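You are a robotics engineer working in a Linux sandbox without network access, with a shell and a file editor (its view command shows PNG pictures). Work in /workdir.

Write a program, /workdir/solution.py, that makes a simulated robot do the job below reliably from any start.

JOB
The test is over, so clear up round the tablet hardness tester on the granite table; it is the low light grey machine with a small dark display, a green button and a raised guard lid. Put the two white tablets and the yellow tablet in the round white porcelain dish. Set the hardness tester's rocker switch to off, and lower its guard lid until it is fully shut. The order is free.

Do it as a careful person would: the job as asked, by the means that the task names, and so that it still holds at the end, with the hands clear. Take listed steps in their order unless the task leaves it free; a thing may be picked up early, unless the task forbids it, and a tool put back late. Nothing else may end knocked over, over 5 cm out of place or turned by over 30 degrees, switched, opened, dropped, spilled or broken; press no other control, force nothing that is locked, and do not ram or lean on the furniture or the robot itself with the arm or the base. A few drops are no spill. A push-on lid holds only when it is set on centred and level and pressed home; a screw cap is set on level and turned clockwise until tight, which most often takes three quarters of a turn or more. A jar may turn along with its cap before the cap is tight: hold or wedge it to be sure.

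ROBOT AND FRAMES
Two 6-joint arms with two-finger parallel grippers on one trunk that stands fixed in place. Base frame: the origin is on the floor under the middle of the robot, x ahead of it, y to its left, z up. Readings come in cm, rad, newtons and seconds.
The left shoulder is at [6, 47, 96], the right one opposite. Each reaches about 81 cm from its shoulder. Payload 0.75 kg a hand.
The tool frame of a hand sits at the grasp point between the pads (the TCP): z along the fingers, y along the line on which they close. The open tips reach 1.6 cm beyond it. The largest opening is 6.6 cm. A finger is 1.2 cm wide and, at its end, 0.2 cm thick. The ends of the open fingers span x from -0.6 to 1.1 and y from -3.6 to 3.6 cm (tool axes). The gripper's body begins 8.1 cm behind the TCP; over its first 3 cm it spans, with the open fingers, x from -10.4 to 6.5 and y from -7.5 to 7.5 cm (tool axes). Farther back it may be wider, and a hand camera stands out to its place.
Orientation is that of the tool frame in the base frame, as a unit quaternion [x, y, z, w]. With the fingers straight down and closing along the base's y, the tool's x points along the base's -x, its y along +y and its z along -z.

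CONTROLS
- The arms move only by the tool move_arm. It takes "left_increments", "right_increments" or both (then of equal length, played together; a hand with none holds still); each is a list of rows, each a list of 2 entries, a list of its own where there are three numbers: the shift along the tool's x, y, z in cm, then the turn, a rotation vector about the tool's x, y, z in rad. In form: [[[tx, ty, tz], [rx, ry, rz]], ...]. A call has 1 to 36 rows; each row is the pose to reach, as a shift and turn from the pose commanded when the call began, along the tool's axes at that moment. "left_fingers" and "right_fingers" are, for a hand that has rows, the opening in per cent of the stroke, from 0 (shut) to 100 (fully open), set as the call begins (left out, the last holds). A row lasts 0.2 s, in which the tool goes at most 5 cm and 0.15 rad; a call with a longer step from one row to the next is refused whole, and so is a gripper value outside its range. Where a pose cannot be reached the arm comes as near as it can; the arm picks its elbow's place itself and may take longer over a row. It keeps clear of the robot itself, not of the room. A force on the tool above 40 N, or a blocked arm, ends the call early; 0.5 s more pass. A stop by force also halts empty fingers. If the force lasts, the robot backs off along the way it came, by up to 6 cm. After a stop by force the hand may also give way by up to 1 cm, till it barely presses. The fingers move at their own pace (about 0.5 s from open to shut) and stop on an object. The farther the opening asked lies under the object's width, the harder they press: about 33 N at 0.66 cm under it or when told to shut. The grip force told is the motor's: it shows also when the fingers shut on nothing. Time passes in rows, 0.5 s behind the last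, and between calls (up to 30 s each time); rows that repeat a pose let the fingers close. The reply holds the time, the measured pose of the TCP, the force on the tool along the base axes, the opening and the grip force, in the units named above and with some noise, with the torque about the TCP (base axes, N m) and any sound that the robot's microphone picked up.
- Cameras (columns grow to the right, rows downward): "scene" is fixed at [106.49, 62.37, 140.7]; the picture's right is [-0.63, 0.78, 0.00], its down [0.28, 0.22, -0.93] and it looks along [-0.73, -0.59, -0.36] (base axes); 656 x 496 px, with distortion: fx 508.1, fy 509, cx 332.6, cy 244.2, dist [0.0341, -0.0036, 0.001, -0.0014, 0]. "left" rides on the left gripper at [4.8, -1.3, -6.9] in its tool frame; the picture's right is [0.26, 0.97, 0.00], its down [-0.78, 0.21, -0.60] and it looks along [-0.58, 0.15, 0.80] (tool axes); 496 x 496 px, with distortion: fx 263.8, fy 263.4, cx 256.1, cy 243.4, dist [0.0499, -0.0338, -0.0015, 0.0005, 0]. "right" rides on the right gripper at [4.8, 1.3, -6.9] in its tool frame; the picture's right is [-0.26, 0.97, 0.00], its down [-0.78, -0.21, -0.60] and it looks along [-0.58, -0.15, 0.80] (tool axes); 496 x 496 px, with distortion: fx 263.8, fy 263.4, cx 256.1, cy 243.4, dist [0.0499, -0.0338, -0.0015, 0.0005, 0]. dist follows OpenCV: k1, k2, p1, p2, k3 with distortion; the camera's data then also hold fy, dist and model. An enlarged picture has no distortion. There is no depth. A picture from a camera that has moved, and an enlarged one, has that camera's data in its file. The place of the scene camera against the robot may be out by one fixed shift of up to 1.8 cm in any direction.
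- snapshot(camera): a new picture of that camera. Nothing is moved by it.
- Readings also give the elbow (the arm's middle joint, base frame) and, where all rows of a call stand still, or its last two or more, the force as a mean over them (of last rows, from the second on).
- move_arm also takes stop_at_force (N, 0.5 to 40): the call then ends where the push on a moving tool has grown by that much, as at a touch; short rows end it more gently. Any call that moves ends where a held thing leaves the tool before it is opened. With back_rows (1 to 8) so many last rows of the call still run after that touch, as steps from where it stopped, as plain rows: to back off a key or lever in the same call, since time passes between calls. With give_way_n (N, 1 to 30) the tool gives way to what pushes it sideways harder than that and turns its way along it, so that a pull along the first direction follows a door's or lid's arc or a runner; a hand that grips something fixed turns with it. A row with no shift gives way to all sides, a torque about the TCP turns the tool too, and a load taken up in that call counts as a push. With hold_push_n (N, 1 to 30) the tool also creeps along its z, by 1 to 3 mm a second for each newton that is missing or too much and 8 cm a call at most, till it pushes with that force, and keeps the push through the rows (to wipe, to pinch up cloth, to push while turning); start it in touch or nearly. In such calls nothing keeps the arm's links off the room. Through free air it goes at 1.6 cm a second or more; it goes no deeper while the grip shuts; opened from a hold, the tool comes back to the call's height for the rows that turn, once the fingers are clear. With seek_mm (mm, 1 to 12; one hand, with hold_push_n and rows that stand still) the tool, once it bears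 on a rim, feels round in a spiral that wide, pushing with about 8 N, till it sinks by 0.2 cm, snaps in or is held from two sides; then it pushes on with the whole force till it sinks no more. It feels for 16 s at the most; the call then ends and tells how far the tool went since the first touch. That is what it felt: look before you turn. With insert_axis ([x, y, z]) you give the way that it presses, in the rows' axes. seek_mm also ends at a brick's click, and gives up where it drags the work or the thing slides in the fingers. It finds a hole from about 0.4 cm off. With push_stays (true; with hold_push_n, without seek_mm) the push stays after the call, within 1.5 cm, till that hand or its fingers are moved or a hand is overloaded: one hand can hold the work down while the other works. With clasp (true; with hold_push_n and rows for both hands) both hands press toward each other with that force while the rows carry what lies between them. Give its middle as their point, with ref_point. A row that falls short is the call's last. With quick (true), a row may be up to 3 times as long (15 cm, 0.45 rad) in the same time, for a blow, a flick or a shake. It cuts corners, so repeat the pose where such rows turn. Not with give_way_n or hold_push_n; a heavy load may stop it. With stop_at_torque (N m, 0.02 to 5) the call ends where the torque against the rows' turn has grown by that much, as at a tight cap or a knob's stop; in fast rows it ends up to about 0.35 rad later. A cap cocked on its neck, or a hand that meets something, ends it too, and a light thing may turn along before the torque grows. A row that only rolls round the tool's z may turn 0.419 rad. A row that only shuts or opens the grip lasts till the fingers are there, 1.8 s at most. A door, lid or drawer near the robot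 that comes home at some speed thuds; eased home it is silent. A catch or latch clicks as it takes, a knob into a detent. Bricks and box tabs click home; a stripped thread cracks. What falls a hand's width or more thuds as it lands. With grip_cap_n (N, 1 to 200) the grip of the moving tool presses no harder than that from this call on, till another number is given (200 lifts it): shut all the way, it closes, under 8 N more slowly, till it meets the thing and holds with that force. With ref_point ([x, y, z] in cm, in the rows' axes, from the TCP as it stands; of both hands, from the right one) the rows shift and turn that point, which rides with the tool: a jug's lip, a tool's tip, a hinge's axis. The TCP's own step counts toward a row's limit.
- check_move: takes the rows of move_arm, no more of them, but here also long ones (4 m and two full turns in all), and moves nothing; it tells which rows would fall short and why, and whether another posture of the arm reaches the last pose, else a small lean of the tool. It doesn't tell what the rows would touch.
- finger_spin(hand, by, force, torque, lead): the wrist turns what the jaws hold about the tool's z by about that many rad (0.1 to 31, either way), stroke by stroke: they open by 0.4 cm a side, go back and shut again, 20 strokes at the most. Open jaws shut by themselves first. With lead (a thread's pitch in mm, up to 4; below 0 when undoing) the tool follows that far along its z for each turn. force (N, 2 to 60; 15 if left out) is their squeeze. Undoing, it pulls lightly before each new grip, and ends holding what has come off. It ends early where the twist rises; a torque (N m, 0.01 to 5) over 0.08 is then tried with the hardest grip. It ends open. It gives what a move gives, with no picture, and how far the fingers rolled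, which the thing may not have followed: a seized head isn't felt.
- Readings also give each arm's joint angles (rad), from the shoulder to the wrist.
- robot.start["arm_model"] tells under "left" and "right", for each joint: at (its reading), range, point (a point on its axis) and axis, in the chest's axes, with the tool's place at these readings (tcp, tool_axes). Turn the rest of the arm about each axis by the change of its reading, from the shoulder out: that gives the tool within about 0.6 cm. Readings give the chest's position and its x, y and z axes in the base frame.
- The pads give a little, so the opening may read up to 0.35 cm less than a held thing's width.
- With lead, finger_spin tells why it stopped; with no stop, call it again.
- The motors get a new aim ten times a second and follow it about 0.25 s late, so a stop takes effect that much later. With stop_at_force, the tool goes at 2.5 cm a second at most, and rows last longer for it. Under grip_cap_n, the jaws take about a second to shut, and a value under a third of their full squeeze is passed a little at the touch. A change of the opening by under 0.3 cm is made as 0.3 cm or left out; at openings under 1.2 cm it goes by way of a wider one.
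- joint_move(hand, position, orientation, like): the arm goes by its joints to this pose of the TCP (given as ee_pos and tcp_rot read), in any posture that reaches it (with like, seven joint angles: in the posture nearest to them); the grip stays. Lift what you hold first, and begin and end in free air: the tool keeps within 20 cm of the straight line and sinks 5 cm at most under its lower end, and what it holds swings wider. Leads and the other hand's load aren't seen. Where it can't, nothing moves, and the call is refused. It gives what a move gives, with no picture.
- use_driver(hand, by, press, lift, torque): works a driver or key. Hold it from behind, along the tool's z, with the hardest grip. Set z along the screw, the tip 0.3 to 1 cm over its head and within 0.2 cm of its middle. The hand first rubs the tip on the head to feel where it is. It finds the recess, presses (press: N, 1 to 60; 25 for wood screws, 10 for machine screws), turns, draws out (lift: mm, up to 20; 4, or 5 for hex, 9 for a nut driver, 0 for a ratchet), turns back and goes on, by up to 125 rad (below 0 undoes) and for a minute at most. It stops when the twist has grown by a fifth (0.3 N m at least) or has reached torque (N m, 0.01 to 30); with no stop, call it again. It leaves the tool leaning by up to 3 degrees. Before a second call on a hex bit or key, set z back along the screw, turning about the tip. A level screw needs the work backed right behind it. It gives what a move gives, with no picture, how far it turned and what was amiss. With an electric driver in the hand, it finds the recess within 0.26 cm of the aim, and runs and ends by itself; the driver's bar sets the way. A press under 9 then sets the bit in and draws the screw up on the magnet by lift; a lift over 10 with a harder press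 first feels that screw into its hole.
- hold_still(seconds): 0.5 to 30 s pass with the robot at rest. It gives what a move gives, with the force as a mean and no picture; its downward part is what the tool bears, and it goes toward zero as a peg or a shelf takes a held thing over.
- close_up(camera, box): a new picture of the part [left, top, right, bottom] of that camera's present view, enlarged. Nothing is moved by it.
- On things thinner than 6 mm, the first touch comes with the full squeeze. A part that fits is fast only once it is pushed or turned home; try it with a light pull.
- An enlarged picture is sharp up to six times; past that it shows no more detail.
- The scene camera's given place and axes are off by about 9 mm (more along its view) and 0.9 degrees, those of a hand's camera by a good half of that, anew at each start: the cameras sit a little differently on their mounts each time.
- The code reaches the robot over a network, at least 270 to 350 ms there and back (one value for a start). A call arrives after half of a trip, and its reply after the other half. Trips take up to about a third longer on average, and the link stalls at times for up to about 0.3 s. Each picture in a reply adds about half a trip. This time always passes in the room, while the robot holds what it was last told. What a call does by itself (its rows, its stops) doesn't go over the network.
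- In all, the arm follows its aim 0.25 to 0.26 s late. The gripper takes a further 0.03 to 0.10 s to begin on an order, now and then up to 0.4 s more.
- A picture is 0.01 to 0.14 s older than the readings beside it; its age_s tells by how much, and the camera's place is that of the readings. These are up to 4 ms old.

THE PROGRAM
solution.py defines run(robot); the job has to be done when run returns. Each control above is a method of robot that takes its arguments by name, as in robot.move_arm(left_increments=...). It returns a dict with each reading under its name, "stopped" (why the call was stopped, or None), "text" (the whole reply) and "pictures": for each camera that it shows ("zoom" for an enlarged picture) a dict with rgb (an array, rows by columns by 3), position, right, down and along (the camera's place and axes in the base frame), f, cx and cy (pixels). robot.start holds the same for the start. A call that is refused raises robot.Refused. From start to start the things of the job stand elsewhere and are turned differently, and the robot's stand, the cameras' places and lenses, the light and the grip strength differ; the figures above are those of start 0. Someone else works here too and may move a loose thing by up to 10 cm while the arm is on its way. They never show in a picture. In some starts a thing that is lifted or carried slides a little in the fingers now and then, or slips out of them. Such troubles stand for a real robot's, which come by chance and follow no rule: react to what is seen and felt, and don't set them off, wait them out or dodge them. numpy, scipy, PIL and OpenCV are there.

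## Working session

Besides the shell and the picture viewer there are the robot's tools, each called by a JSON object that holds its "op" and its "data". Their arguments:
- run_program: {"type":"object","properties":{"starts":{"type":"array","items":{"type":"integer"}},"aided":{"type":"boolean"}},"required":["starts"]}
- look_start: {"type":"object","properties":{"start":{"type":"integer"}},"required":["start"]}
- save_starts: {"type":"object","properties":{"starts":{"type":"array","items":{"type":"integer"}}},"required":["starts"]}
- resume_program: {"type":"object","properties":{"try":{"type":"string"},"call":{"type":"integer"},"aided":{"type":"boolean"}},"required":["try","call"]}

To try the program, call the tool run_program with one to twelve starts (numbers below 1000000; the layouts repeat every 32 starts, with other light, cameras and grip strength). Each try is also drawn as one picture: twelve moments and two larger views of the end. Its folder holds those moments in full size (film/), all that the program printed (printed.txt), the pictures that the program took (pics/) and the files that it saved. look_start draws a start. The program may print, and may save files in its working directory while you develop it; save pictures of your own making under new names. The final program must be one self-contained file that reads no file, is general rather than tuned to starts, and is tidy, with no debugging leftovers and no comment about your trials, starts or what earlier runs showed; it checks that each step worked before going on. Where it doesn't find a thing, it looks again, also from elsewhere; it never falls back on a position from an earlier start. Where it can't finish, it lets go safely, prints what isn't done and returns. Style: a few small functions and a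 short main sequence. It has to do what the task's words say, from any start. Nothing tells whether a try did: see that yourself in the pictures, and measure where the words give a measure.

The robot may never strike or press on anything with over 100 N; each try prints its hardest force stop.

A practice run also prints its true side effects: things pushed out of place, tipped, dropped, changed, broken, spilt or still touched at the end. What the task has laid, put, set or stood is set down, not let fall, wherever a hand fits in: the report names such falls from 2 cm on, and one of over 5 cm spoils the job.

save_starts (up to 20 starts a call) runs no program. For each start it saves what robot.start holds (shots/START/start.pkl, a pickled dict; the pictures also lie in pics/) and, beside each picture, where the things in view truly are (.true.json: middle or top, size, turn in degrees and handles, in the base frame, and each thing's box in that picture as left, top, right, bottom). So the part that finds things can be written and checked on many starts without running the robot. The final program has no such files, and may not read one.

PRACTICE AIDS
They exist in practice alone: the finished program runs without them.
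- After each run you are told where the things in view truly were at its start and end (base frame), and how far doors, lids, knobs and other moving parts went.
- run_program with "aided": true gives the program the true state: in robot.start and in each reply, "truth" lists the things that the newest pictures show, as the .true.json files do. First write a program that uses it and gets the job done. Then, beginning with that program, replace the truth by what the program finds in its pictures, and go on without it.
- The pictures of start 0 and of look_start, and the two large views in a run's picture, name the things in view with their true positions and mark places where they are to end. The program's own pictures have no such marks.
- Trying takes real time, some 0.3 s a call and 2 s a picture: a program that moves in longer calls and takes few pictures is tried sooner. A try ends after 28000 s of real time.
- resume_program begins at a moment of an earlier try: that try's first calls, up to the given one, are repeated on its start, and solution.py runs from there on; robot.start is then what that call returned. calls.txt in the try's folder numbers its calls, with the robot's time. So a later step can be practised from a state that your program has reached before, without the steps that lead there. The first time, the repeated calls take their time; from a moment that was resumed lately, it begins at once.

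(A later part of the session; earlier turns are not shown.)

{"op": "run_program", "data": {"starts": [1,18], "aided": true}}

```text
start 1: the program ran to its end; ended at 87 s after 77 calls; force stops 0; side effects: none; picture: runs/008_start1/film.png
truly, at the start (base frame, cm): tablet middle [45.9, 37.5, 87.3], turned -65.0 degrees; evaporating dish middle [52.8, 26.9, 88.6], turned -95.0 degrees; tablet middle [54.7, 46.1, 87.3], turned -167.0 degrees; tablet middle [51.3, 36.0, 87.3], turned 116.0 degrees; hardness tester power switch middle [47.6, -15.0, 93.0], turned to 7.0 degrees (shut -7.0, open 7.0); hardness tester guard lid middle [59.4, -3.9, 107.1], turned to 59.7 degrees (shut 0.0, open 100.0)
truly, at the end (base frame, cm): tablet middle [45.9, 37.5, 87.3], turned -65.0 degrees; evaporating dish middle [52.8, 26.9, 88.6], turned -95.0 degrees; tablet middle [54.7, 46.1, 87.3], turned -167.0 degrees; tablet middle [51.3, 36.0, 87.3], turned 116.0 degrees; hardness tester power switch middle [47.6, -15.0, 93.0], turned to 7.0 degrees (shut -7.0, open 7.0); hardness tester guard lid middle [55.4, -3.9, 100.2], turned to 2.5 degrees (shut 0.0, open 100.0); hardness tester test button middle [47.5, -10.5, 92.8], slid to -0.0 (shut 0.0, open 0.2); hardness tester jaw middle [57.0, -6.8, 96.8], slid to 0.0 (shut 0.0, open 4.0); hardness tester middle [55.0, -5.0, 93.2], turned -90.0 degrees; hardness tester cord middle [64.9, -17.8, 88.5]; measuring cylinder middle [73.5, 1.0, 97.0], turned -86.0 degrees; hardness tester plug middle [68.8, -30.0, 89.1], turned -90.0 degrees; lint free wipe middle [74.1, -16.4, 87.1], its own corners [[79.6, -9.9, 87.1], [69.7, -9.8, 87.1], [68.9, -22.7, 87.2], [78.7, -22.8, 87.1]], 100% lying open
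truly, parts that move: hardness tester power switch turns from -7 (shut) to 7 (open) degrees: 7 at the start, 6.2 to 7 on the way, 7 at the end; hardness tester guard lid turns from 0 (shut) to 100 (open) degrees: 59.7 at the start, 1.8 to 59.7 on the way, 2.5 at the end; hardness tester jaw slides from 0 (shut) to 40 (open) mm: 0 at the start, 0 to 0 on the way, 0 at the end; hardness tester test button slides from 0 (shut) to 2 (open) mm: -0 at the start, -0 to -0 on the way, -0 at the end
True 4
75 lid 58.8 [14.56 -3.95 14.9 ] [ 0.34  0.05 -0.82] [27.8 11.3  5.3]
68 lid 53.2 [13.59 -4.01 14.68] [ 0.36 -0.   -0.74] [25.5 10.5  5. ]
60 lid 46.2 [12.43 -3.96 14.31] [ 0.28  0.04 -0.62] [24.5 10.   4.6]
52 lid 39.7 [11.38 -3.89 13.82] [ 0.23  0.11 -0.46] [21.3 10.4  2.6]
44 lid 33.6 [10.34 -3.77 12.91] [ 0.08  0.23 -0.6 ] [19.9 10.1  2.3]
36 lid 26.1 [ 9.54 -3.82 11.86] [ 0.07  0.18 -0.76] [ 5.9  2.6 -4.7]
28 lid 19.1 [ 8.9  -3.77 11.05] [ 0.08  0.23 -0.58] [21.  12.5  2.1]
20 lid 16.6 [ 8.28 -3.84 11.  ] [-0.04  0.16  0.45] [-5.6 -4.2 -7.3]
14 lid 2.9 [ 8.   -3.85  9.71] [-0.03  0.15 -0.  ] [-17.7 -12.9  -6.5]
8 lid 2.6 [ 7.86 -3.92  8.85] [0.02 0.08 0.01] [-18.6 -12.6  -6.2]
4 lid 2.5 [ 7.82 -3.92  8.67] [0.05 0.08 0.41] [-17.1 -13.3  -4.4]
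1 lid 2.3 [ 7.82 -3.91  8.62] [0.09 0.09 0.82] [-16.4 -13.3  -2. ]
-2 lid 2.0 [ 7.84 -3.9   8.56] [0.11 0.1  1.2 ] [-17.6 -13.3   2.7]
-5 lid 1.8 [ 7.95 -3.83  8.52] [0.2  0.17 1.6 ] [ 8.7  4.6 19.2]
lid 2.5
0.5 sw 7.0 [-1.26 -0.08  1.15] [5.2 6.6 4.9]
0.3 sw 7.0 [-0.92 -0.03  1.22] [-9.  -8.9 -1.7]
0.1 sw 7.0 [-0.88 -0.01  1.04] [-11.8 -10.3  -2. ]
-0.1 sw 7.0 [-0.81 -0.02  0.93] [-9.9 -8.9  0.3]
-0.3 sw 6.7 [-0.8   0.    0.91] [-11.3  -7.3   3.7]
-0.5 sw 6.7 [-0.79  0.02  0.9 ] [-14.  -10.3   2.4]
-0.8 sw 6.2 [-0.76  0.04  0.89] [-20.1 -14.7   6.5]

start 18: the program ran to its end; ended at 84 s after 73 calls; force stops 0; side effects: none; picture: runs/008_start18/film.png
truly, at the start (base frame, cm): tablet middle [54.5, 39.3, 87.3], turned 16.0 degrees; evaporating dish middle [57.5, 17.4, 88.6], turned 37.0 degrees; tablet middle [59.7, 30.2, 87.3], turned 9.0 degrees; tablet middle [65.4, 42.7, 87.3], turned -23.0 degrees; hardness tester power switch middle [52.6, -20.0, 93.0], turned to 7.0 degrees (shut -7.0, open 7.0); hardness tester guard lid middle [64.4, -8.9, 107.1], turned to 59.7 degrees (shut 0.0, open 100.0)
truly, at the end (base frame, cm): tablet middle [54.5, 39.3, 87.3], turned 16.0 degrees; evaporating dish middle [57.5, 17.4, 88.6], turned 37.0 degrees; tablet middle [59.7, 30.2, 87.3], turned 9.0 degrees; tablet middle [65.4, 42.7, 87.3], turned -23.0 degrees; hardness tester power switch middle [52.6, -20.0, 93.0], turned to 7.0 degrees (shut -7.0, open 7.0); hardness tester guard lid middle [60.4, -8.9, 100.2], turned to 2.5 degrees (shut 0.0, open 100.0); hardness tester test button middle [52.5, -15.5, 92.8], slid to -0.0 (shut 0.0, open 0.2); hardness tester jaw middle [62.0, -11.8, 96.8], slid to 0.0 (shut 0.0, open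 4.0); hardness tester middle [60.0, -10.0, 93.2], turned -90.0 degrees; hardness tester cord middle [69.9, -22.8, 88.5]; measuring cylinder middle [78.5, -4.0, 97.0], turned -86.0 degrees; hardness tester plug middle [73.8, -35.0, 89.1], turned -90.0 degrees; lint free wipe middle [79.1, -21.4, 87.1], its own corners [[84.6, -14.9, 87.1], [74.7, -14.8, 87.1], [73.9, -27.7, 87.2], [83.7, -27.8, 87.1]], 100% lying open
truly, parts that move: hardness tester power switch turns from -7 (shut) to 7 (open) degrees: 7 at the start, 6.7 to 7 on the way, 7 at the end; hardness tester guard lid turns from 0 (shut) to 100 (open) degrees: 59.7 at the start, 1.7 to 59.7 on the way, 2.5 at the end; hardness tester jaw slides from 0 (shut) to 40 (open) mm: 0 at the start, 0 to 0 on the way, 0 at the end; hardness tester test button slides from 0 (shut) to 2 (open) mm: -0 at the start, -0 to -0 on the way, -0 at the end
True 4
75 lid 57.2 [14.59 -4.03 14.82] [ 0.37 -0.03 -0.91] [18.   5.6 -1.6]
68 lid 50.3 [13.51 -4.1  14.24] [ 0.28 -0.1  -1.18] [32.3  9.2  5.4]
60 lid 43.2 [12.35 -4.06 13.81] [ 0.19 -0.06 -1.11] [29.   9.4  4. ]
52 lid 38.0 [11.38 -4.02 13.32] [ 0.23 -0.02 -0.96] [26.6  9.2  2.9]
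44 lid 31.7 [10.23 -3.95 12.5 ] [-0.03  0.05 -1.01] [24.5  7.9  2.5]
36 lid 24.6 [ 9.41 -3.95 11.63] [-0.06  0.05 -0.98] [23.5  9.8  2.8]
28 lid 19.2 [ 8.84 -4.   11.02] [ 0.02  0.   -0.61] [ 2.9  0.1 -6.6]
20 lid 13.1 [ 8.24 -3.92 10.31] [-0.07  0.08 -0.25] [-5.5 -1.8 -9.2]
14 lid 2.6 [ 7.97 -3.97  9.58] [-0.06  0.03 -0.13] [-22.  -12.3  -7.3]
8 lid 2.6 [ 7.7  -3.94  8.72] [-0.14  0.06 -0.12] [-22.4 -11.7  -6.8]
4 lid 2.3 [ 7.77 -4.02  8.52] [ 0.   -0.02  0.27] [-12.5  -8.6   0.1]
1 lid 2.3 [ 7.77 -4.01  8.5 ] [ 0.04 -0.01  0.69] [-21.2 -13.5  -3.7]
-2 lid 2.2 [ 7.78 -4.01  8.46] [ 0.05 -0.01  1.1 ] [-20.9 -12.5  -0.2]
-5 lid 1.7 [ 7.8  -3.99  8.39] [0.05 0.01 1.47] [-3.8 -4.  10.7]
lid 2.5
0.5 sw 7.0 [-0.71 -0.19  1.27] [-1.1  0.2  2.9]
0.3 sw 7.0 [-0.58 -0.22  1.26] [-12.6 -10.5  -1.8]
0.1 sw 7.0 [-0.6  -0.25  1.09] [-12.5  -7.9   0.2]
-0.1 sw 7.0 [-0.66 -0.25  0.85] [-15.1 -10.   -1.5]
-0.3 sw 6.9 [-0.59 -0.18  0.82] [-17.  -11.7   2.4]
-0.5 sw 6.8 [-0.51 -0.14  0.8 ] [-15.4  -8.7   6.1]
-0.8 sw 6.7 [-0.48 -0.12  0.78] [-25.7 -16.3   4.4]
```

```bash
cd /workdir/dev; ls -la . src; cat src/a_core.py
```

```text
.:
total 5460
drwxr-xr-x 3 agent agent    4096 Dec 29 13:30 .
drwxr-xr-x 8 agent agent    4096 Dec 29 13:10 ..
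-rw-r--r-- 1 agent agent    1815 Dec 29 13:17 base0.py
-rw-r--r-- 1 agent agent     903 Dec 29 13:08 e1.py
-rw-r--r-- 1 agent agent     850 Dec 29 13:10 e2.py
-rw-r--r-- 1 agent agent    1154 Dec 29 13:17 e3.py
-rw-r--r-- 1 agent agent    1543 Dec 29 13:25 e4.py
-rw-r--r-- 1 agent agent    1917 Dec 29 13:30 e5.py
-rw-r--r-- 1 agent agent 3236331 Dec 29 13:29 m0.png
-rw-r--r-- 1 agent agent 2175233 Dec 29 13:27 m1.png
-rw-r--r-- 1 agent agent     758 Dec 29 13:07 mont.py
-rw-r--r-- 1 agent agent   74522 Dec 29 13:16 poses.pkl
drwxr-xr-x 2 agent agent    4096 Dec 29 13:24 src
-rw-r--r-- 1 agent agent     670 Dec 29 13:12 t1.py
-rw-r--r-- 1 agent agent     645 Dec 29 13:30 t10.py
-rw-r--r-- 1 agent agent    4171 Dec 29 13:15 t2.py
-rw-r--r-- 1 agent agent    1717 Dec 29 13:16 t3.py
-rw-r--r-- 1 agent agent    1145 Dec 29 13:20 t4.py
-rw-r--r-- 1 agent agent    1236 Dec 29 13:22 t5.py
-rw-r--r-- 1 agent agent    1315 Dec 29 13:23 t6.py
-rw-r--r-- 1 agent agent     834 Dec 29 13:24 t7.py
-rw-r--r-- 1 agent agent    3017 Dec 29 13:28 t8.py
-rw-r--r-- 1 agent agent    1405 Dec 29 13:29 t9.py
-rw-r--r-- 1 agent agent     557 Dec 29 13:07 tab.py
-rw-r--r-- 1 agent agent     999 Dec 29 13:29 util.py

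src:
total 32
drwxr-xr-x 2 agent agent  4096 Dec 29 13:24 .
drwxr-xr-x 3 agent agent  4096 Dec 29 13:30 ..
-rw-r--r-- 1 agent agent 14294 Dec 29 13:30 a_core.py
-rw-r--r-- 1 agent agent  3558 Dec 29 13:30 b_tester.py
-rw-r--r-- 1 agent agent  1509 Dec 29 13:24 z_dev.py
"""Clear up round the tablet hardness tester: lid shut, switch off, three tablets in the dish.

Lengths are in cm. A pose is a 4 x 4 matrix in the robot's base frame.
"""
import copy
from itertools import product

import cv2
import numpy as np
from scipy.ndimage import gaussian_filter, map_coordinates, maximum_filter
from scipy.optimize import least_squares
from scipy.spatial import ConvexHull
from scipy.spatial.transform import Rotation

TABLE_Z = 87.0
TIP = np.array([0.3, 0.0, 1.6])  # the middle of the fingers' ends, in the tool frame
STROKE = 6.6
JOINTS = [0, 1, 3, 4, 5, 6]  # entry 2 of the joint readings is a dummy
FRICTION = np.array([4, 15, 7, 1.5, 3, 2]) * 1e-3  # rad by which each joint trails its aim
OFFSET_SPREAD = np.radians([2, 0.5, 0.5, 4, 3, 2])  # usual error of each joint's reading
WRIST_REACH = 58.5


class Trouble(Exception):
    """A step of the job cannot go on."""


# ---------------------------------------------------------------- geometry

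def frame(position=(0, 0, 0), turn=(0, 0, 0)):
    """The pose with this origin and this rotation vector."""
    pose = np.eye(4)
    pose[:3, :3] = cv2.Rodrigues(np.array(turn, float))[0]
    pose[:3, 3] = position
    return pose


def turn_of(pose):
    return Rotation.from_matrix(pose[:3, :3]).as_rotvec()


def carry(pose, points):
    return np.asarray(points, float) @ pose[:3, :3].T + pose[:3, 3]


def between(first, second):
    """The second pose as seen from the first."""
    return np.linalg.inv(first) @ second


def shifted(pose, shift):
    return frame(shift) @ pose


def tool_pose(tips, heading, lean):
    """Fingertips at a point, pointing down but leaning by `lean` degrees toward `heading`."""
    heading, lean = np.radians([heading, lean])
    return frame(tips, (0, 0, heading)) @ frame(turn=(0, np.pi - lean, 0)) @ frame(-TIP)


# ---------------------------------------------------------------- pictures

class View:
    """A picture of a hand's camera, with the arm's joint angles at that moment."""

    def __init__(self, picture, arm):
        self.arm = arm
        self.rgb = np.asarray(picture["rgb"], float)
        self.grey = gaussian_filter(self.rgb.mean(axis=2), 0.7)
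        self.focal = np.array([picture["f"], picture.get("fy", picture["f"])])
        self.centre = np.array([picture["cx"], picture["cy"]])
        self.dist = np.array(picture.get("dist", np.zeros(5)), float)
        self.q = arm.solve(camera_reading(picture) @ np.linalg.inv(arm.mount_read), arm.q)

    @property
    def pose(self):
        return self.arm.forward(self.q + self.arm.offsets) @ self.arm.mount

    def pixels(self, points, model=None):
        """Where points show. They are in the base frame, or in a model posed in the camera's."""
        points = carry(np.linalg.inv(self.pose) if model is None else model, points)
        x, y = np.moveaxis(np.clip(points[..., :2] / np.maximum(points[..., 2:], 1e-3), -1.3, 1.3), -1, 0)
        k1, k2, p1, p2, k3 = self.dist
        r = x * x + y * y
        gain = 1 + r * (k1 + r * (k2 + r * k3)) + 2 * (p1 * y + p2 * x)
        return np.stack([x * gain + p2 * r, y * gain + p1 * r], axis=-1) * self.focal + self.centre

    def at_height(self, pixel, height):
        """The point of that height which a pixel shows."""
        ray = cv2.undistortPoints(((pixel - self.centre) / self.focal).reshape(1, 1, 2), np.eye(3), self.dist)
        pose = self.pose
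        ray = pose[:3, :3] @ np.append(ray, 1)
        return pose[:3, 3] + ray * (height - pose[2, 3]) / min(ray[2], -1e-3)

    def shade(self, pixels):
        """Brightness at pixels; NaN outside the picture."""
        return map_coordinates(self.grey, [pixels[..., 1], pixels[..., 0]], order=1, cval=np.nan)


def camera_reading(picture):
    axes = np.column_stack([picture["right"], picture["down"], picture["along"]])
    return frame(picture["position"], Rotation.from_matrix(axes).as_rotvec())


def outline(corners, step, margin=0.0):
    """Short edges along a chain of corners. As seen, the bright side is on an edge's left."""
    edges = []
    for start, end in zip(np.array(corners[:-1], float), np.array(corners[1:], float)):
        length = np.linalg.norm(end - start)
        along = (end - start) / length
        for s in np.linspace(margin, length - margin, max(2, int(length / step))):
            edges.append([start + (s - 0.02) * along, start + (s + 0.02) * along])
    return np.array(edges)


def edge_lines(view, edges, model):
    """The middle pixel of each edge and the direction toward its bright side."""
    ends = view.pixels(edges, model)
    along = ends[..., 1, :] - ends[..., 0, :]
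    along /= np.linalg.norm(along, axis=-1, keepdims=True) + 1e-9
    return ends.mean(axis=-2), along[..., ::-1] * [1, -1]


def match_edges(view, edges, model, reach):
    """For each edge the nearby pixel where dark turns bright, its normal, and whether there is one."""
    middle, normal = edge_lines(view, edges, model)
    steps = np.arange(-reach, reach + 0.01, 0.25)
    line = middle[:, None] + steps[:, None] * normal[:, None]
    rise = np.nan_to_num(view.shade(line + normal[:, None]) - view.shade(line - normal[:, None]))
    peak = rise.max(axis=1, keepdims=True)
    weight = np.maximum(rise - 0.8 * peak, 0) * (abs(steps - steps[rise.argmax(axis=1), None]) < 2) + 1e-9
    found = (peak[:, 0] > 8) & (rise[:, [0, -1]].max(axis=1) < peak[:, 0])
    return middle + normal * (weight @ steps / weight.sum(axis=1))[:, None], normal, found


def fit_outline(view, edges, model, reaches, turn=0.0, shift=1.0, bloom=0.0):
    """Move a model, posed in the camera's frame, onto the picture's edges.

    `turn` and `shift` say how far it is expected to be off, `bloom` how many pixels the bright side
    may spill over. Returns the pose and which edges were met.
    """
    def moved(x):
        return model @ frame(x[:3] * shift, x[3:6] * turn)

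    def misses(x):
        return (((view.pixels(edges.mean(axis=1), moved(x)) - seen) * normal).sum(axis=1) + x[6] * bloom) * found

    def cost(x):
        miss = misses(x) * 4 / reach
        return np.append(np.sign(miss) * np.sqrt(np.log1p(miss ** 2)), 0.3 * x)

    x = np.zeros(7)
    for reach in reaches:
        seen, normal, found = match_edges(view, edges, moved(x), reach)
        x = least_squares(cost, x, max_nfev=15).x
    return moved(x), found & (abs(misses(x)) < 0.4 * reach)


# ---------------------------------------------------------------- the arms

class Arm:
    """One arm, moved by its true pose: the joints' reading errors and friction are allowed for."""

    def __init__(self, robot, side):
        self.robot, self.side = robot, side
        model = robot.start["arm_model"][side]
        chest = frame(robot.start["chest position"])
        chest[:3, :3] = np.transpose(robot.start["chest axes"])
        axes = np.array(model["axis"])[JOINTS] @ chest[:3, :3].T
        self.axes = axes / np.linalg.norm(axes, axis=1, keepdims=True)
        self.points = carry(chest, np.array(model["point"])[JOINTS])
        self.rest = np.array(model["at"])[JOINTS]
        self.limits = np.array(model["range"])[JOINTS]
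        self.rest_pose = chest @ frame(model["tcp"], Rotation.from_matrix(np.transpose(model["tool_axes"])).as_rotvec())
        self.wrist = carry(np.linalg.inv(self.rest_pose), self.points[4])
        self.mount_read = between(self.rest_pose, camera_reading(robot.start["pictures"][side]))
        self.mount = self.mount_read.copy()
        self.offsets = np.zeros(6)
        self.read(robot.start)
        self.aim, self.bias, self.heading = self.q, np.zeros(6), np.zeros(6)

    def links(self, q):
        poses = [np.eye(4)]
        for axis, point, angle in zip(self.axes, self.points, q - self.rest):
            poses.append(poses[-1] @ frame(point, axis * angle) @ frame(-point))
        return poses

    def forward(self, q):
        return self.links(q)[-1] @ self.rest_pose

    def solve(self, pose, q):
        """The joint angles for a pose, in the posture nearest to q."""
        for _ in range(30):
            links = self.links(q)
            tool = links[-1] @ self.rest_pose
            error = np.append(pose[:3, 3] - tool[:3, 3], 20 * turn_of(pose @ np.linalg.inv(tool)))
            if abs(error).max() < 1e-3:
                break
            axes = np.array([link[:3, :3] @ axis for link, axis in zip(links, self.axes)])
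            arms = tool[:3, 3] - [carry(link, point) for link, point in zip(links, self.points)]
            slope = np.hstack([np.cross(axes, arms), 20 * axes])
            step = np.linalg.solve(slope @ slope.T + 0.1 * np.eye(6), slope @ error)
            q = q + step / max(1, abs(step).max() / 0.3)
        return q

    def reaches(self, pose):
        return np.linalg.norm(carry(pose, self.wrist) - self.points[1]) <= WRIST_REACH

    def bearing(self, point):
        """The direction, in degrees, in which a point lies from the shoulder."""
        return np.degrees(np.arctan2(point[1] - self.points[1][1], point[0] - self.points[1][0]))

    def read(self, reply):
        pose = frame(reply[self.side + "_ee_pos"], Rotation.from_quat(reply[self.side + "_tcp_rot"]).as_rotvec())
        self.q = self.solve(pose, np.array(reply[self.side + "_joint angles"])[JOINTS])
        self.width = reply[self.side + "_width"]
        self.force = np.array(reply[self.side + "_force"])

    @property
    def pose(self):
        return self.forward(self.q + self.offsets)

    @property
    def tips(self):
        return carry(self.pose, TIP)

    def rows(self, aims):
        """Rows for move_arm that lead through these joint aims."""
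        origin, last, rows = self.forward(self.aim), self.aim, []
        for aim in aims:
            step = between(self.forward(last), self.forward(aim))
            parts = int(max(np.linalg.norm(step[:3, 3]) / 4.5, np.linalg.norm(turn_of(step)) / 0.135)) + 1
            for q in np.linspace(last, aim, parts + 1)[1:]:
                row = between(origin, self.forward(q))
                rows.append([row[:3, 3].tolist(), turn_of(row).tolist()])
            last = aim
        return rows

    def send(self, aims, opening=None, **options):
        """Play joint aims. Returns False if the call was stopped."""
        options[self.side + "_increments"] = self.rows(aims)
        if opening is not None:
            options[self.side + "_fingers"] = min(100.0, 100 * opening / STROKE)
        reply = self.robot.move_arm(**options)
        self.read(reply)
        if reply["stopped"]:
            self.aim, self.bias, self.heading = self.q, np.zeros(6), np.zeros(6)
            return False
        self.aim = aims[-1]
        return True

    def move(self, target, step=3.0, free=True, **options):
        """Go straight to a pose. In free air, what is missing at the end is learnt for the next move."""
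        start, q, aims = self.pose, self.q, []
        shift, turn = target[:3, 3] - start[:3, 3], turn_of(between(start, target))
        count = min(int(max(np.linalg.norm(shift) / step, np.linalg.norm(turn) / 0.1)) + 1, 24)
        for share in np.arange(1, count + 1) / count:
            pose = shifted(start @ frame(turn=share * turn), share * shift)
            last, q = q, self.solve(pose, q + self.offsets) - self.offsets
            self.heading = np.where(abs(q - last) > 0.002 / count, np.sign(q - last), self.heading)
            aims.append(q + self.bias + FRICTION * self.heading)
        done = self.send(aims + aims[-1:], **options)
        if done and free:
            self.bias = self.bias + np.clip(q - self.q, -0.03, 0.03)
        return done

    def settle(self, target, tolerance=0.12, **options):
        """Go to a pose and correct until the hand is there."""
        for _ in range(6):
            if not self.move(target, **options):
                return False
            if np.linalg.norm(self.pose[:3, 3] - target[:3, 3]) < tolerance:
                return True
        return False

    def grip(self, opening, **options):
        return self.send([self.aim] * 2, opening, **options)

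    def look(self):
        return View(self.robot.snapshot(camera=self.side)["pictures"][self.side], self)

    def look_closely(self, point, radius):
        """An enlarged view of the ball with this radius round a point."""
        camera = self.pose @ self.mount
        picture = self.robot.start["pictures"][self.side]
        local = carry(np.linalg.inv(camera), point)
        size = picture["rgb"].shape[0]
        half = np.clip(picture["f"] * radius / local[2], size / 12, size / 2)
        middle = np.clip(picture["f"] * local[:2] / local[2] + [picture["cx"], picture["cy"]], half, size - half)
        box = np.append(middle - half, middle + half).round().astype(int).tolist()
        return View(self.robot.close_up(camera=self.side, box=box)["pictures"]["zoom"], self)


def finger_edges(side):
    """The outline of the open fingers' ends as their own camera sees it, in the tool frame."""
    half = STROKE / 2
    far = np.array([[1.34, 0.77, -0.6], [0.8, 0.13, 1.6], [0.8, 0, 1.6], [-0.2, 0, 1.6], [-0.72, 0.04, -0.6]])
    near = np.array([[-0.67, 0.09, -0.6], [-0.2, 0, 1.6], [0.8, 0, 1.6], [0.8, 0.13, 1.6], [1.28, 0.97, -0.6]])
    chains = [(far + (0, half, 0)) * (1, -1, 1), near + (0, half, 0)]
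    if side == "left":
        chains = [chain[::-1] * (1, -1, 1) for chain in chains]
    return np.vstack([outline(chain, 0.12, 0.1) for chain in chains])


def calibrate_camera(arm, views):
    """Place the camera on the hand by the fingers' outline, which shows best in the brightest of many views."""
    view = copy.copy(views[0])
    view.grey = np.max([each.grey for each in views], axis=0)
    edges, tool = finger_edges(arm.side), np.linalg.inv(arm.mount_read)
    shifts = np.array(list(product(np.arange(-1.5, 1.55, 0.1), repeat=3)))
    pixels = view.pixels(edges[::2].mean(axis=1) + shifts[:, None], tool)
    step = 2 * edge_lines(view, edges[::2], tool)[1]
    contrast = np.sqrt(np.clip(np.nan_to_num(view.shade(pixels + step) - view.shade(pixels - step)), 0, 60))
    tool, met = fit_outline(view, edges, tool @ frame(shifts[contrast.mean(axis=1).argmax()]), [5, 3, 2], 0.005, 0.3)
    arm.mount = np.linalg.inv(tool)
    return min(half.mean() for half in np.array_split(met, 2)) > 0.6
```

```bash
cd /workdir/dev; cat src/b_tester.py src/z_dev.py; cat e5.py; cat util.py
```

```text
# ---------------------------------------------------------------- the tester
# Its frame has the base's axes when it faces the robot, and its origin in the middle of the sloping panel.

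PANEL_Z = TABLE_Z + 5.54
PANEL = frame(turn=(0, -np.arctan2(6, 7), 0))  # x up the slope, y to the left, z out of the panel
SWITCH = np.array([0.4, -10.0, 0.0])  # on the panel
BUTTON = np.array([0.2, -5.45, 0.2])
DISPLAY = np.array([0.0, 0.48, 0.0])


def rectangle(middle, half_x, half_y):
    return carry(PANEL, middle + np.array([[1, 1, 0], [1, -1, 0], [-1, -1, 0], [-1, 1, 0], [1, 1, 0]]) * [half_x, half_y, 0])


CONTROL_EDGES = np.vstack([outline(rectangle(SWITCH, 1.75, 1.2), 0.4, 0.3),
                           outline(rectangle(BUTTON, 0.8, 0.77), 0.5, 0.4),
                           outline(rectangle(DISPLAY, 1.35, 3.24), 0.4, 0.8)])
PANEL_EDGES = np.vstack([CONTROL_EDGES, outline(rectangle(np.zeros(3), 4.21, 12.18)[::-1], 0.7, 0.3)])


def panel_guesses(view):
    """Poses of the tester, in the camera's frame, that put a dark switch and display beside a green spot."""
    green = view.rgb[..., 1] - view.rgb[..., [0, 2]].max(axis=2) > 22
    _, _, sizes, middles = cv2.connectedComponentsWithStats(green.astype(np.uint8))
    dark = carry(PANEL, [SWITCH + (x, y, 0) for x in (-1.3, 0, 1.3) for y in (-0.7, 0.7)]
                 + [DISPLAY + (x, y, 0) for x in (-0.9, 0.9) for y in (-2.6, 0, 2.6)])
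    light = carry(PANEL, [(x, y, 0) for x in (-2.6, 2.8) for y in (-10, -5, 0, 3)]
                  + [(x, y, 0) for x in (-0.5, 1) for y in (-11.7, -8.1, -3.4, 4.4)])
    button, camera, guesses = carry(PANEL, BUTTON), np.linalg.inv(view.pose), []
    for pixel in middles[1:][sizes[1:, 4] > 15]:
        seen = carry(camera, view.at_height(pixel, PANEL_Z + button[2]))
        for yaw, scale in product(np.radians(np.arange(-36, 37, 3)), np.arange(0.8, 1.25, 0.04)):
            model = camera @ frame(turn=(0, 0, yaw))
            model[:3, 3] = seen * scale - model[:3, :3] @ button
            score = np.nan_to_num(view.shade(view.pixels(light, model))).mean() \
                - np.nan_to_num(view.shade(view.pixels(dark, model)), nan=255).mean()
            guesses.append((score, model))
    return [model for score, model in sorted(guesses, key=lambda guess: -guess[0])[:3] if score > 50]


def find_panel(view):
    """The tester's pose in the camera's frame, or None."""
    for model in panel_guesses(view):
        pixels_per_cm = view.focal[0] / np.linalg.norm(model[:3, 3])
        model, _ = fit_outline(view, CONTROL_EDGES, model, [0.6 * pixels_per_cm, 3], turn=0.03)
        model, met = fit_outline(view, PANEL_EDGES, model, [0.6 * pixels_per_cm, 4, 2.5, 2], turn=0.1, bloom=0.3)
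        if met[:len(CONTROL_EDGES)].mean() > 0.6 and met[len(CONTROL_EDGES):].mean() > 0.5:
            return model
    return None


def calibrate_joints(arm, sightings):
    """Find the joints' reading errors that make all views of the panel agree. Returns the tester's pose."""
    def tester(x):
        return frame((x[6], x[7], PANEL_Z), (0, 0, x[8]))

    def cost(x):
        arm.offsets = x[:6]
        errors = [between(tester(x), view.pose @ model) for view, model in sightings]
        return np.concatenate([np.append(e[:3, 3] / 0.1, turn_of(e) / (0.006, 0.015, 0.006)) for e in errors] + [x[:6] / OFFSET_SPREAD])

    view, model = sightings[-1]
    start = np.concatenate([arm.offsets, (view.pose @ model)[:2, 3], [0]])
    x = least_squares(cost, start, loss="soft_l1", f_scale=2).x
    arm.offsets = x[:6]
    return tester(x)




# ---- development only
import pickle, time
np.set_printoptions(suppress=True, precision=2, linewidth=170)
LOG=[]
class Spy:
    def __init__(s,robot): s._r=robot; s.start=robot.start; s.Refused=robot.Refused; s.n=0; s.last=robot.start
    def __getattr__(s,name):
        f=getattr(s._r,name)
        def g(**kw):
            r=f(**kw); s.n+=1; s.last=r
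            LOG.append(dict(n=s.n,call=name,kw=kw,reply={k:(v if k!='pictures' else {c:{a:b for a,b in p.items() if a!='rgb'} for c,p in v.items()}) for k,v in r.items()}))
            if r.get('stopped') or 'sound' in r['text'] or 'short' in r['text']: print('   #%d'%s.n,r.get('stopped'),[l for l in r['text'].split('\n') if not l.startswith(('left_','right_','chest','t:','left j','right j'))])
            return r
        return g
_send=Arm.send
def send(s,aims,opening=None,**o):
    q0=s.q; d=_send(s,aims,opening,**o)
    LOG[-1].update(side=s.side,aim=aims[-1],q=s.q,q0=q0,heading=s.heading,bias=s.bias,tips=s.tips,offsets=s.offsets,mount=s.mount)
    return d
Arm.send=send
_view=View.__init__
def view_init(s,p,arm):
    _view(s,p,arm); s.n=len(LOG)
    if LOG: LOG[-1].update(side=arm.side,q=s.q,offsets=arm.offsets,mount=arm.mount,cam=s.pose)
View.__init__=view_init
def truth(robot,name):
    r=robot.last if robot.last.get('truth') else robot.start
    return [t for t in r['truth'] if name in t['name']]
def devrun(f):
    def run(robot):
        try: f(Spy(robot))
        finally: pickle.dump(LOG,open('log.pkl','wb'))
    return run
def easy(arm,tips,heading,lean):
    while not arm.reaches(tool_pose(tips,heading,lean)) and lean<80: lean+=2
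    return tool_pose(tips,heading,lean)
def now(robot,n):
    t=truth(robot,n); return t[0]['now'] if t else None
@devrun
def run(robot):
    L,R=Arm(robot,'left'),Arm(robot,'right')
    homeR=R.pose
    R.move(tool_pose((36,-22,114),15,30)); v=R.look(); m=find_panel(v); T=(v.pose@m)[:3,3]; V=[v]; S=[]
    for off,h,l in [((-11,-4,11),15,0),((-9,-3,9),30,25),((-12,-3,7),10,10),((-12,-5,13),20,15)]:
        R.move(easy(R,T+off,h,l)); v=R.look(); m=find_panel(v); V.append(v)
        if m is not None: S.append((v,m))
    print(calibrate_camera(R,V),len(S)); T=calibrate_joints(R,S)
    def lidpose(a,r=8.5,h=0.2):
        p=carry(T@frame((16.23,0,7.46),(0,np.radians(a),0)),(-r,-4,h)); k=np.clip(a/60,0,1)
        return easy(R,p,50+10*k,35+25*k)
    P=lidpose(85)
    R.move(easy(R,carry(T,(-3,-18,21)),45,50),opening=0)
    R.move(P@frame((0,0,-6))); R.settle(P,0.3); R.look()
    for a in [75,68,60,52,44,36,28,20,14,8,4,1,-2,-5]:
        P=lidpose(a); R.move(P,step=1,free=False); v=R.look()
        print(a,'lid',now(robot,'lid'),carry(np.linalg.inv(T),R.tips),R.tips-carry(P,TIP),R.force)
    R.move(shifted(R.pose,(0,0,7)),free=False); R.look(); print('lid',now(robot,'lid'))
    R.move(easy(R,carry(T,(-6,-10,14)),15,25)); R.look_closely(carry(T,(5,0,10)),6)
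    PT=T@PANEL; n=PT[:3,2]; c=carry(PT,SWITCH+(-0.95,0,0.7))
    def sp(d): return tool_pose(c+d*n,0,22)@frame((0.5,0,0))
    R.settle(sp(3)); R.look_closely(c,2.5); R.settle(sp(0.8),0.08)
    for d in [.5,.3,.1,-.1,-.3,-.5,-.8]:
        R.move(sp(d),step=.3,free=False); R.look_closely(c,2.5)
        print(d,'sw',now(robot,'switch'),carry(np.linalg.inv(PT),carry(R.pose,TIP-(.5,0,0)))-SWITCH,R.force)
    R.move(sp(4),free=False)
    R.move(easy(R,T[:3,3]+(-12,-5,13),20,15),opening=6.6); R.look();R.look_closely(carry(PT,SWITCH),2.5)
import json,cv2,numpy as np,glob,pickle
from scipy.spatial.transform import Rotation as Rot
def loadpic(f):
    f=f[:-4] if f.endswith('.png') else f
    p=json.load(open(f+'.json')); p={k:(np.array(v,float) if isinstance(v,list) else v) for k,v in p.items()}
    p['rgb']=cv2.imread(f+'.png')[...,::-1].copy(); p['file']=f
    return p
def KD(p):
    return np.array([[p['f'],0,p['cx']],[0,p.get('fy',p['f']),p['cy']],[0,0,1.]]),np.array(p.get('dist',np.zeros(5)),float)
def camR(p): return Rot.from_matrix(np.stack([p['right'],p['down'],p['along']],1)).as_matrix()
def proj(p,X,R=None,c=None):
    R=camR(p) if R is None else R; c=p['position'] if c is None else c
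    K,D=KD(p); Y=(np.asarray(X,float).reshape(-1,3)-c)@R
    return cv2.projectPoints(Y,np.zeros(3),np.zeros(3),K,D)[0].reshape(-1,2)
class Rb: pass
def robot_of(s):
    rb=Rb(); import os
    rb.start=pickle.load(open(f'/workdir/shots/{s}/start.pkl','rb')); return rb
np.set_printoptions(suppress=True, precision=2, linewidth=170)
```

```bash
cd /workdir; ls runs runs/008_start1 runs/008_start1/pics | head -120; cat runs/008_start1/printed.txt; cat dev/e4.py; cat shots/0/pics/000_scene.true.json | head -c 5000
```

```text
runs:
002_start1
004_start5
005_start12
005_start3
006_start4
007_start0
007_start1
007_start18
007_start6
008_start1
008_start18

runs/008_start1:
calls.txt
film
film.png
log.pkl
pics
printed.txt
solution.py

runs/008_start1/pics:
000_left.json
000_left.png
000_right.json
000_right.png
000_scene.json
000_scene.png
002_right.json
002_right.png
005_right.json
005_right.png
007_right.json
007_right.png
010_right.json
010_right.png
012_right.json
012_right.png
017_right.json
017_right.png
020_right.json
020_right.png
022_right.json
022_right.png
024_right.json
024_right.png
027_right.json
027_right.png
029_right.json
029_right.png
031_right.json
031_right.png
034_right.json
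034_right.png
036_right.json
036_right.png
038_right.json
038_right.png
041_right.json
041_right.png
043_right.json
043_right.png
045_right.json
045_right.png
048_right.json
048_right.png
050_right.json
050_right.png
052_right.json
052_right.png
055_zoom.json
055_zoom.png
063_zoom.json
063_zoom.png
073_zoom.json
073_zoom.png
075_zoom.json
075_zoom.png
078_zoom.json
078_zoom.png
080_zoom.json
080_zoom.png
082_zoom.json
082_zoom.png
085_zoom.json
085_zoom.png
087_zoom.json
087_zoom.png
091_right.json
091_right.png
092_zoom.json
092_zoom.png
True 4
75 lid 58.8 [14.56 -3.95 14.9 ] [ 0.34  0.05 -0.82] [27.8 11.3  5.3]
68 lid 53.2 [13.59 -4.01 14.68] [ 0.36 -0.   -0.74] [25.5 10.5  5. ]
60 lid 46.2 [12.43 -3.96 14.31] [ 0.28  0.04 -0.62] [24.5 10.   4.6]
52 lid 39.7 [11.38 -3.89 13.82] [ 0.23  0.11 -0.46] [21.3 10.4  2.6]
44 lid 33.6 [10.34 -3.77 12.91] [ 0.08  0.23 -0.6 ] [19.9 10.1  2.3]
36 lid 26.1 [ 9.54 -3.82 11.86] [ 0.07  0.18 -0.76] [ 5.9  2.6 -4.7]
28 lid 19.1 [ 8.9  -3.77 11.05] [ 0.08  0.23 -0.58] [21.  12.5  2.1]
20 lid 16.6 [ 8.28 -3.84 11.  ] [-0.04  0.16  0.45] [-5.6 -4.2 -7.3]
14 lid 2.9 [ 8.   -3.85  9.71] [-0.03  0.15 -0.  ] [-17.7 -12.9  -6.5]
8 lid 2.6 [ 7.86 -3.92  8.85] [0.02 0.08 0.01] [-18.6 -12.6  -6.2]
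4 lid 2.5 [ 7.82 -3.92  8.67] [0.05 0.08 0.41] [-17.1 -13.3  -4.4]
1 lid 2.3 [ 7.82 -3.91  8.62] [0.09 0.09 0.82] [-16.4 -13.3  -2. ]
-2 lid 2.0 [ 7.84 -3.9   8.56] [0.11 0.1  1.2 ] [-17.6 -13.3   2.7]
-5 lid 1.8 [ 7.95 -3.83  8.52] [0.2  0.17 1.6 ] [ 8.7  4.6 19.2]
lid 2.5
0.5 sw 7.0 [-1.26 -0.08  1.15] [5.2 6.6 4.9]
0.3 sw 7.0 [-0.92 -0.03  1.22] [-9.  -8.9 -1.7]
0.1 sw 7.0 [-0.88 -0.01  1.04] [-11.8 -10.3  -2. ]
-0.1 sw 7.0 [-0.81 -0.02  0.93] [-9.9 -8.9  0.3]
-0.3 sw 6.7 [-0.8   0.    0.91] [-11.3  -7.3   3.7]
-0.5 sw 6.7 [-0.79  0.02  0.9 ] [-14.  -10.3   2.4]
-0.8 sw 6.2 [-0.76  0.04  0.89] [-20.1 -14.7   6.5]
def easy(arm,tips,heading,lean):
    while not arm.reaches(tool_pose(tips,heading,lean)) and lean<80: lean+=2
    return tool_pose(tips,heading,lean)
@devrun
def run(robot):
    L,R=Arm(robot,'left'),Arm(robot,'right')
    homeR=R.pose
    R.move(tool_pose((32,-22,114),10,22)); v=R.look(); m=find_panel(v); T=(v.pose@m)[:3,3]; print('coarse',T)
    def cal(arm,T,views):
        S=[]
        for off,h,l in views:
            arm.move(easy(arm,T+off,h,l)); v=arm.look(); m=find_panel(v); print(arm.side,v.n,m is not None)
            if m is not None: S.append((v,m))
        T=calibrate_joints(arm,S); print(T[:3,3],np.degrees(arm.offsets)); return T
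    T=cal(R,T,[((-11,-1,11),12,0),((-9,-3,9),30,25),((-12,-3,7),10,10),((-12,-5,13),20,15)])
    R.look_closely(carry(T,carry(PANEL,SWITCH)),2.5)
    R.move(easy(R,T[:3,3]+(-2,-25,15),70,45)); R.look()
    R.move(easy(R,T[:3,3]+(6,-22,12),85,55)); R.look()
    R.move(homeR)
    T=T[:3,3]
    L.move(tool_pose((33,22,114),-35,20))
    T=cal(L,T,[((-13,16,12),-50,30),((-12,12,9),-50,15),((-15,11,10),-40,25)])
    L.move(tool_pose((36,22,112),-35,20))
    for p,h,l in [((52,22,108),-20,10),((52,38,108),-12,10),((58,32,106),-15,22)]:
        L.move(easy(L,p,h,l)); L.look()
    for t in truth(robot,'tablet')+truth(robot,'dish'):
        c=np.array(t['centre']); big='dish' in t['name']
        L.move(easy(L,c+(0,0,14),L.bearing(c),15))
        L.move(easy(L,c+(-1,0,9 if big else 5),L.bearing(c),10)); L.look_closely(c,6 if big else 2)
        L.move(easy(L,c+(0,0,14),L.bearing(c),15))
{"time_s": 0.0, "things": [{"name": "tablet", "centre": [63.3, 21.5, 87.3], "size": [1.6, 1.6, 0.6], "yaw": 173.0, "tilt": 0, "foot_top_z": [87.0, 87.6], "box": [298, 455, 309, 465]}, {"name": "evaporating dish", "centre": [61.0, 8.0, 88.6], "size": [8.0, 8.0, 3.2], "yaw": -78.0, "tilt": 0, "foot_top_z": [87.0, 90.2], "box": [225, 385, 275, 424]}, {"name": "tablet", "centre": [51.6, 24.2, 87.3], "size": [1.6, 1.6, 0.6], "yaw": -111.0, "tilt": 0, "foot_top_z": [87.0, 87.6], "box": [361, 421, 371, 430]}, {"name": "tablet", "centre": [52.9, 30.5, 87.3], "size": [1.6, 1.6, 0.6], "yaw": 100.0, "tilt": 0, "foot_top_z": [87.0, 87.6], "box": [391, 443, 401, 453]}, {"name": "hardness tester power switch", "centre": [52.6, -30.0, 93.0], "handles": [[52.3, -30.0, 93.4]], "moves": "turns", "axis": [0.0, 1.0, 0.0], "pivot": [52.6, -30.0, 93.0], "now": 7.0, "shut_open": [-7.0, 7.0], "box": [150, 296, 166, 305]},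 {"name": "hardness tester guard lid", "centre": [64.4, -18.9, 107.1], "handles": [[65.6, -20.0, 111.1]], "moves": "turns", "axis": [0.0, 1.0, 0.0], "pivot": [68.7, -20.0, 100.0], "now": 59.7, "shut_open": [0.0, 100.0], "box": [88, 235, 174, 326]}, {"name": "hardness tester test button", "centre": [52.5, -25.5, 92.8], "handles": [[52.4, -25.5, 93.0]], "moves": "slides", "axis": [0.65, 0.0, -0.76], "now": -0.0, "shut_open": [0.0, 0.2], "box": [166, 304, 176, 310]}, {"name": "hardness tester jaw", "centre": [62.0, -21.8, 96.8], "moves": "slides", "axis": [0.0, 1.0, 0.0], "now": 0.0, "shut_open": [0.0, 4.0], "box": [121, 302, 146, 319]}]}
```

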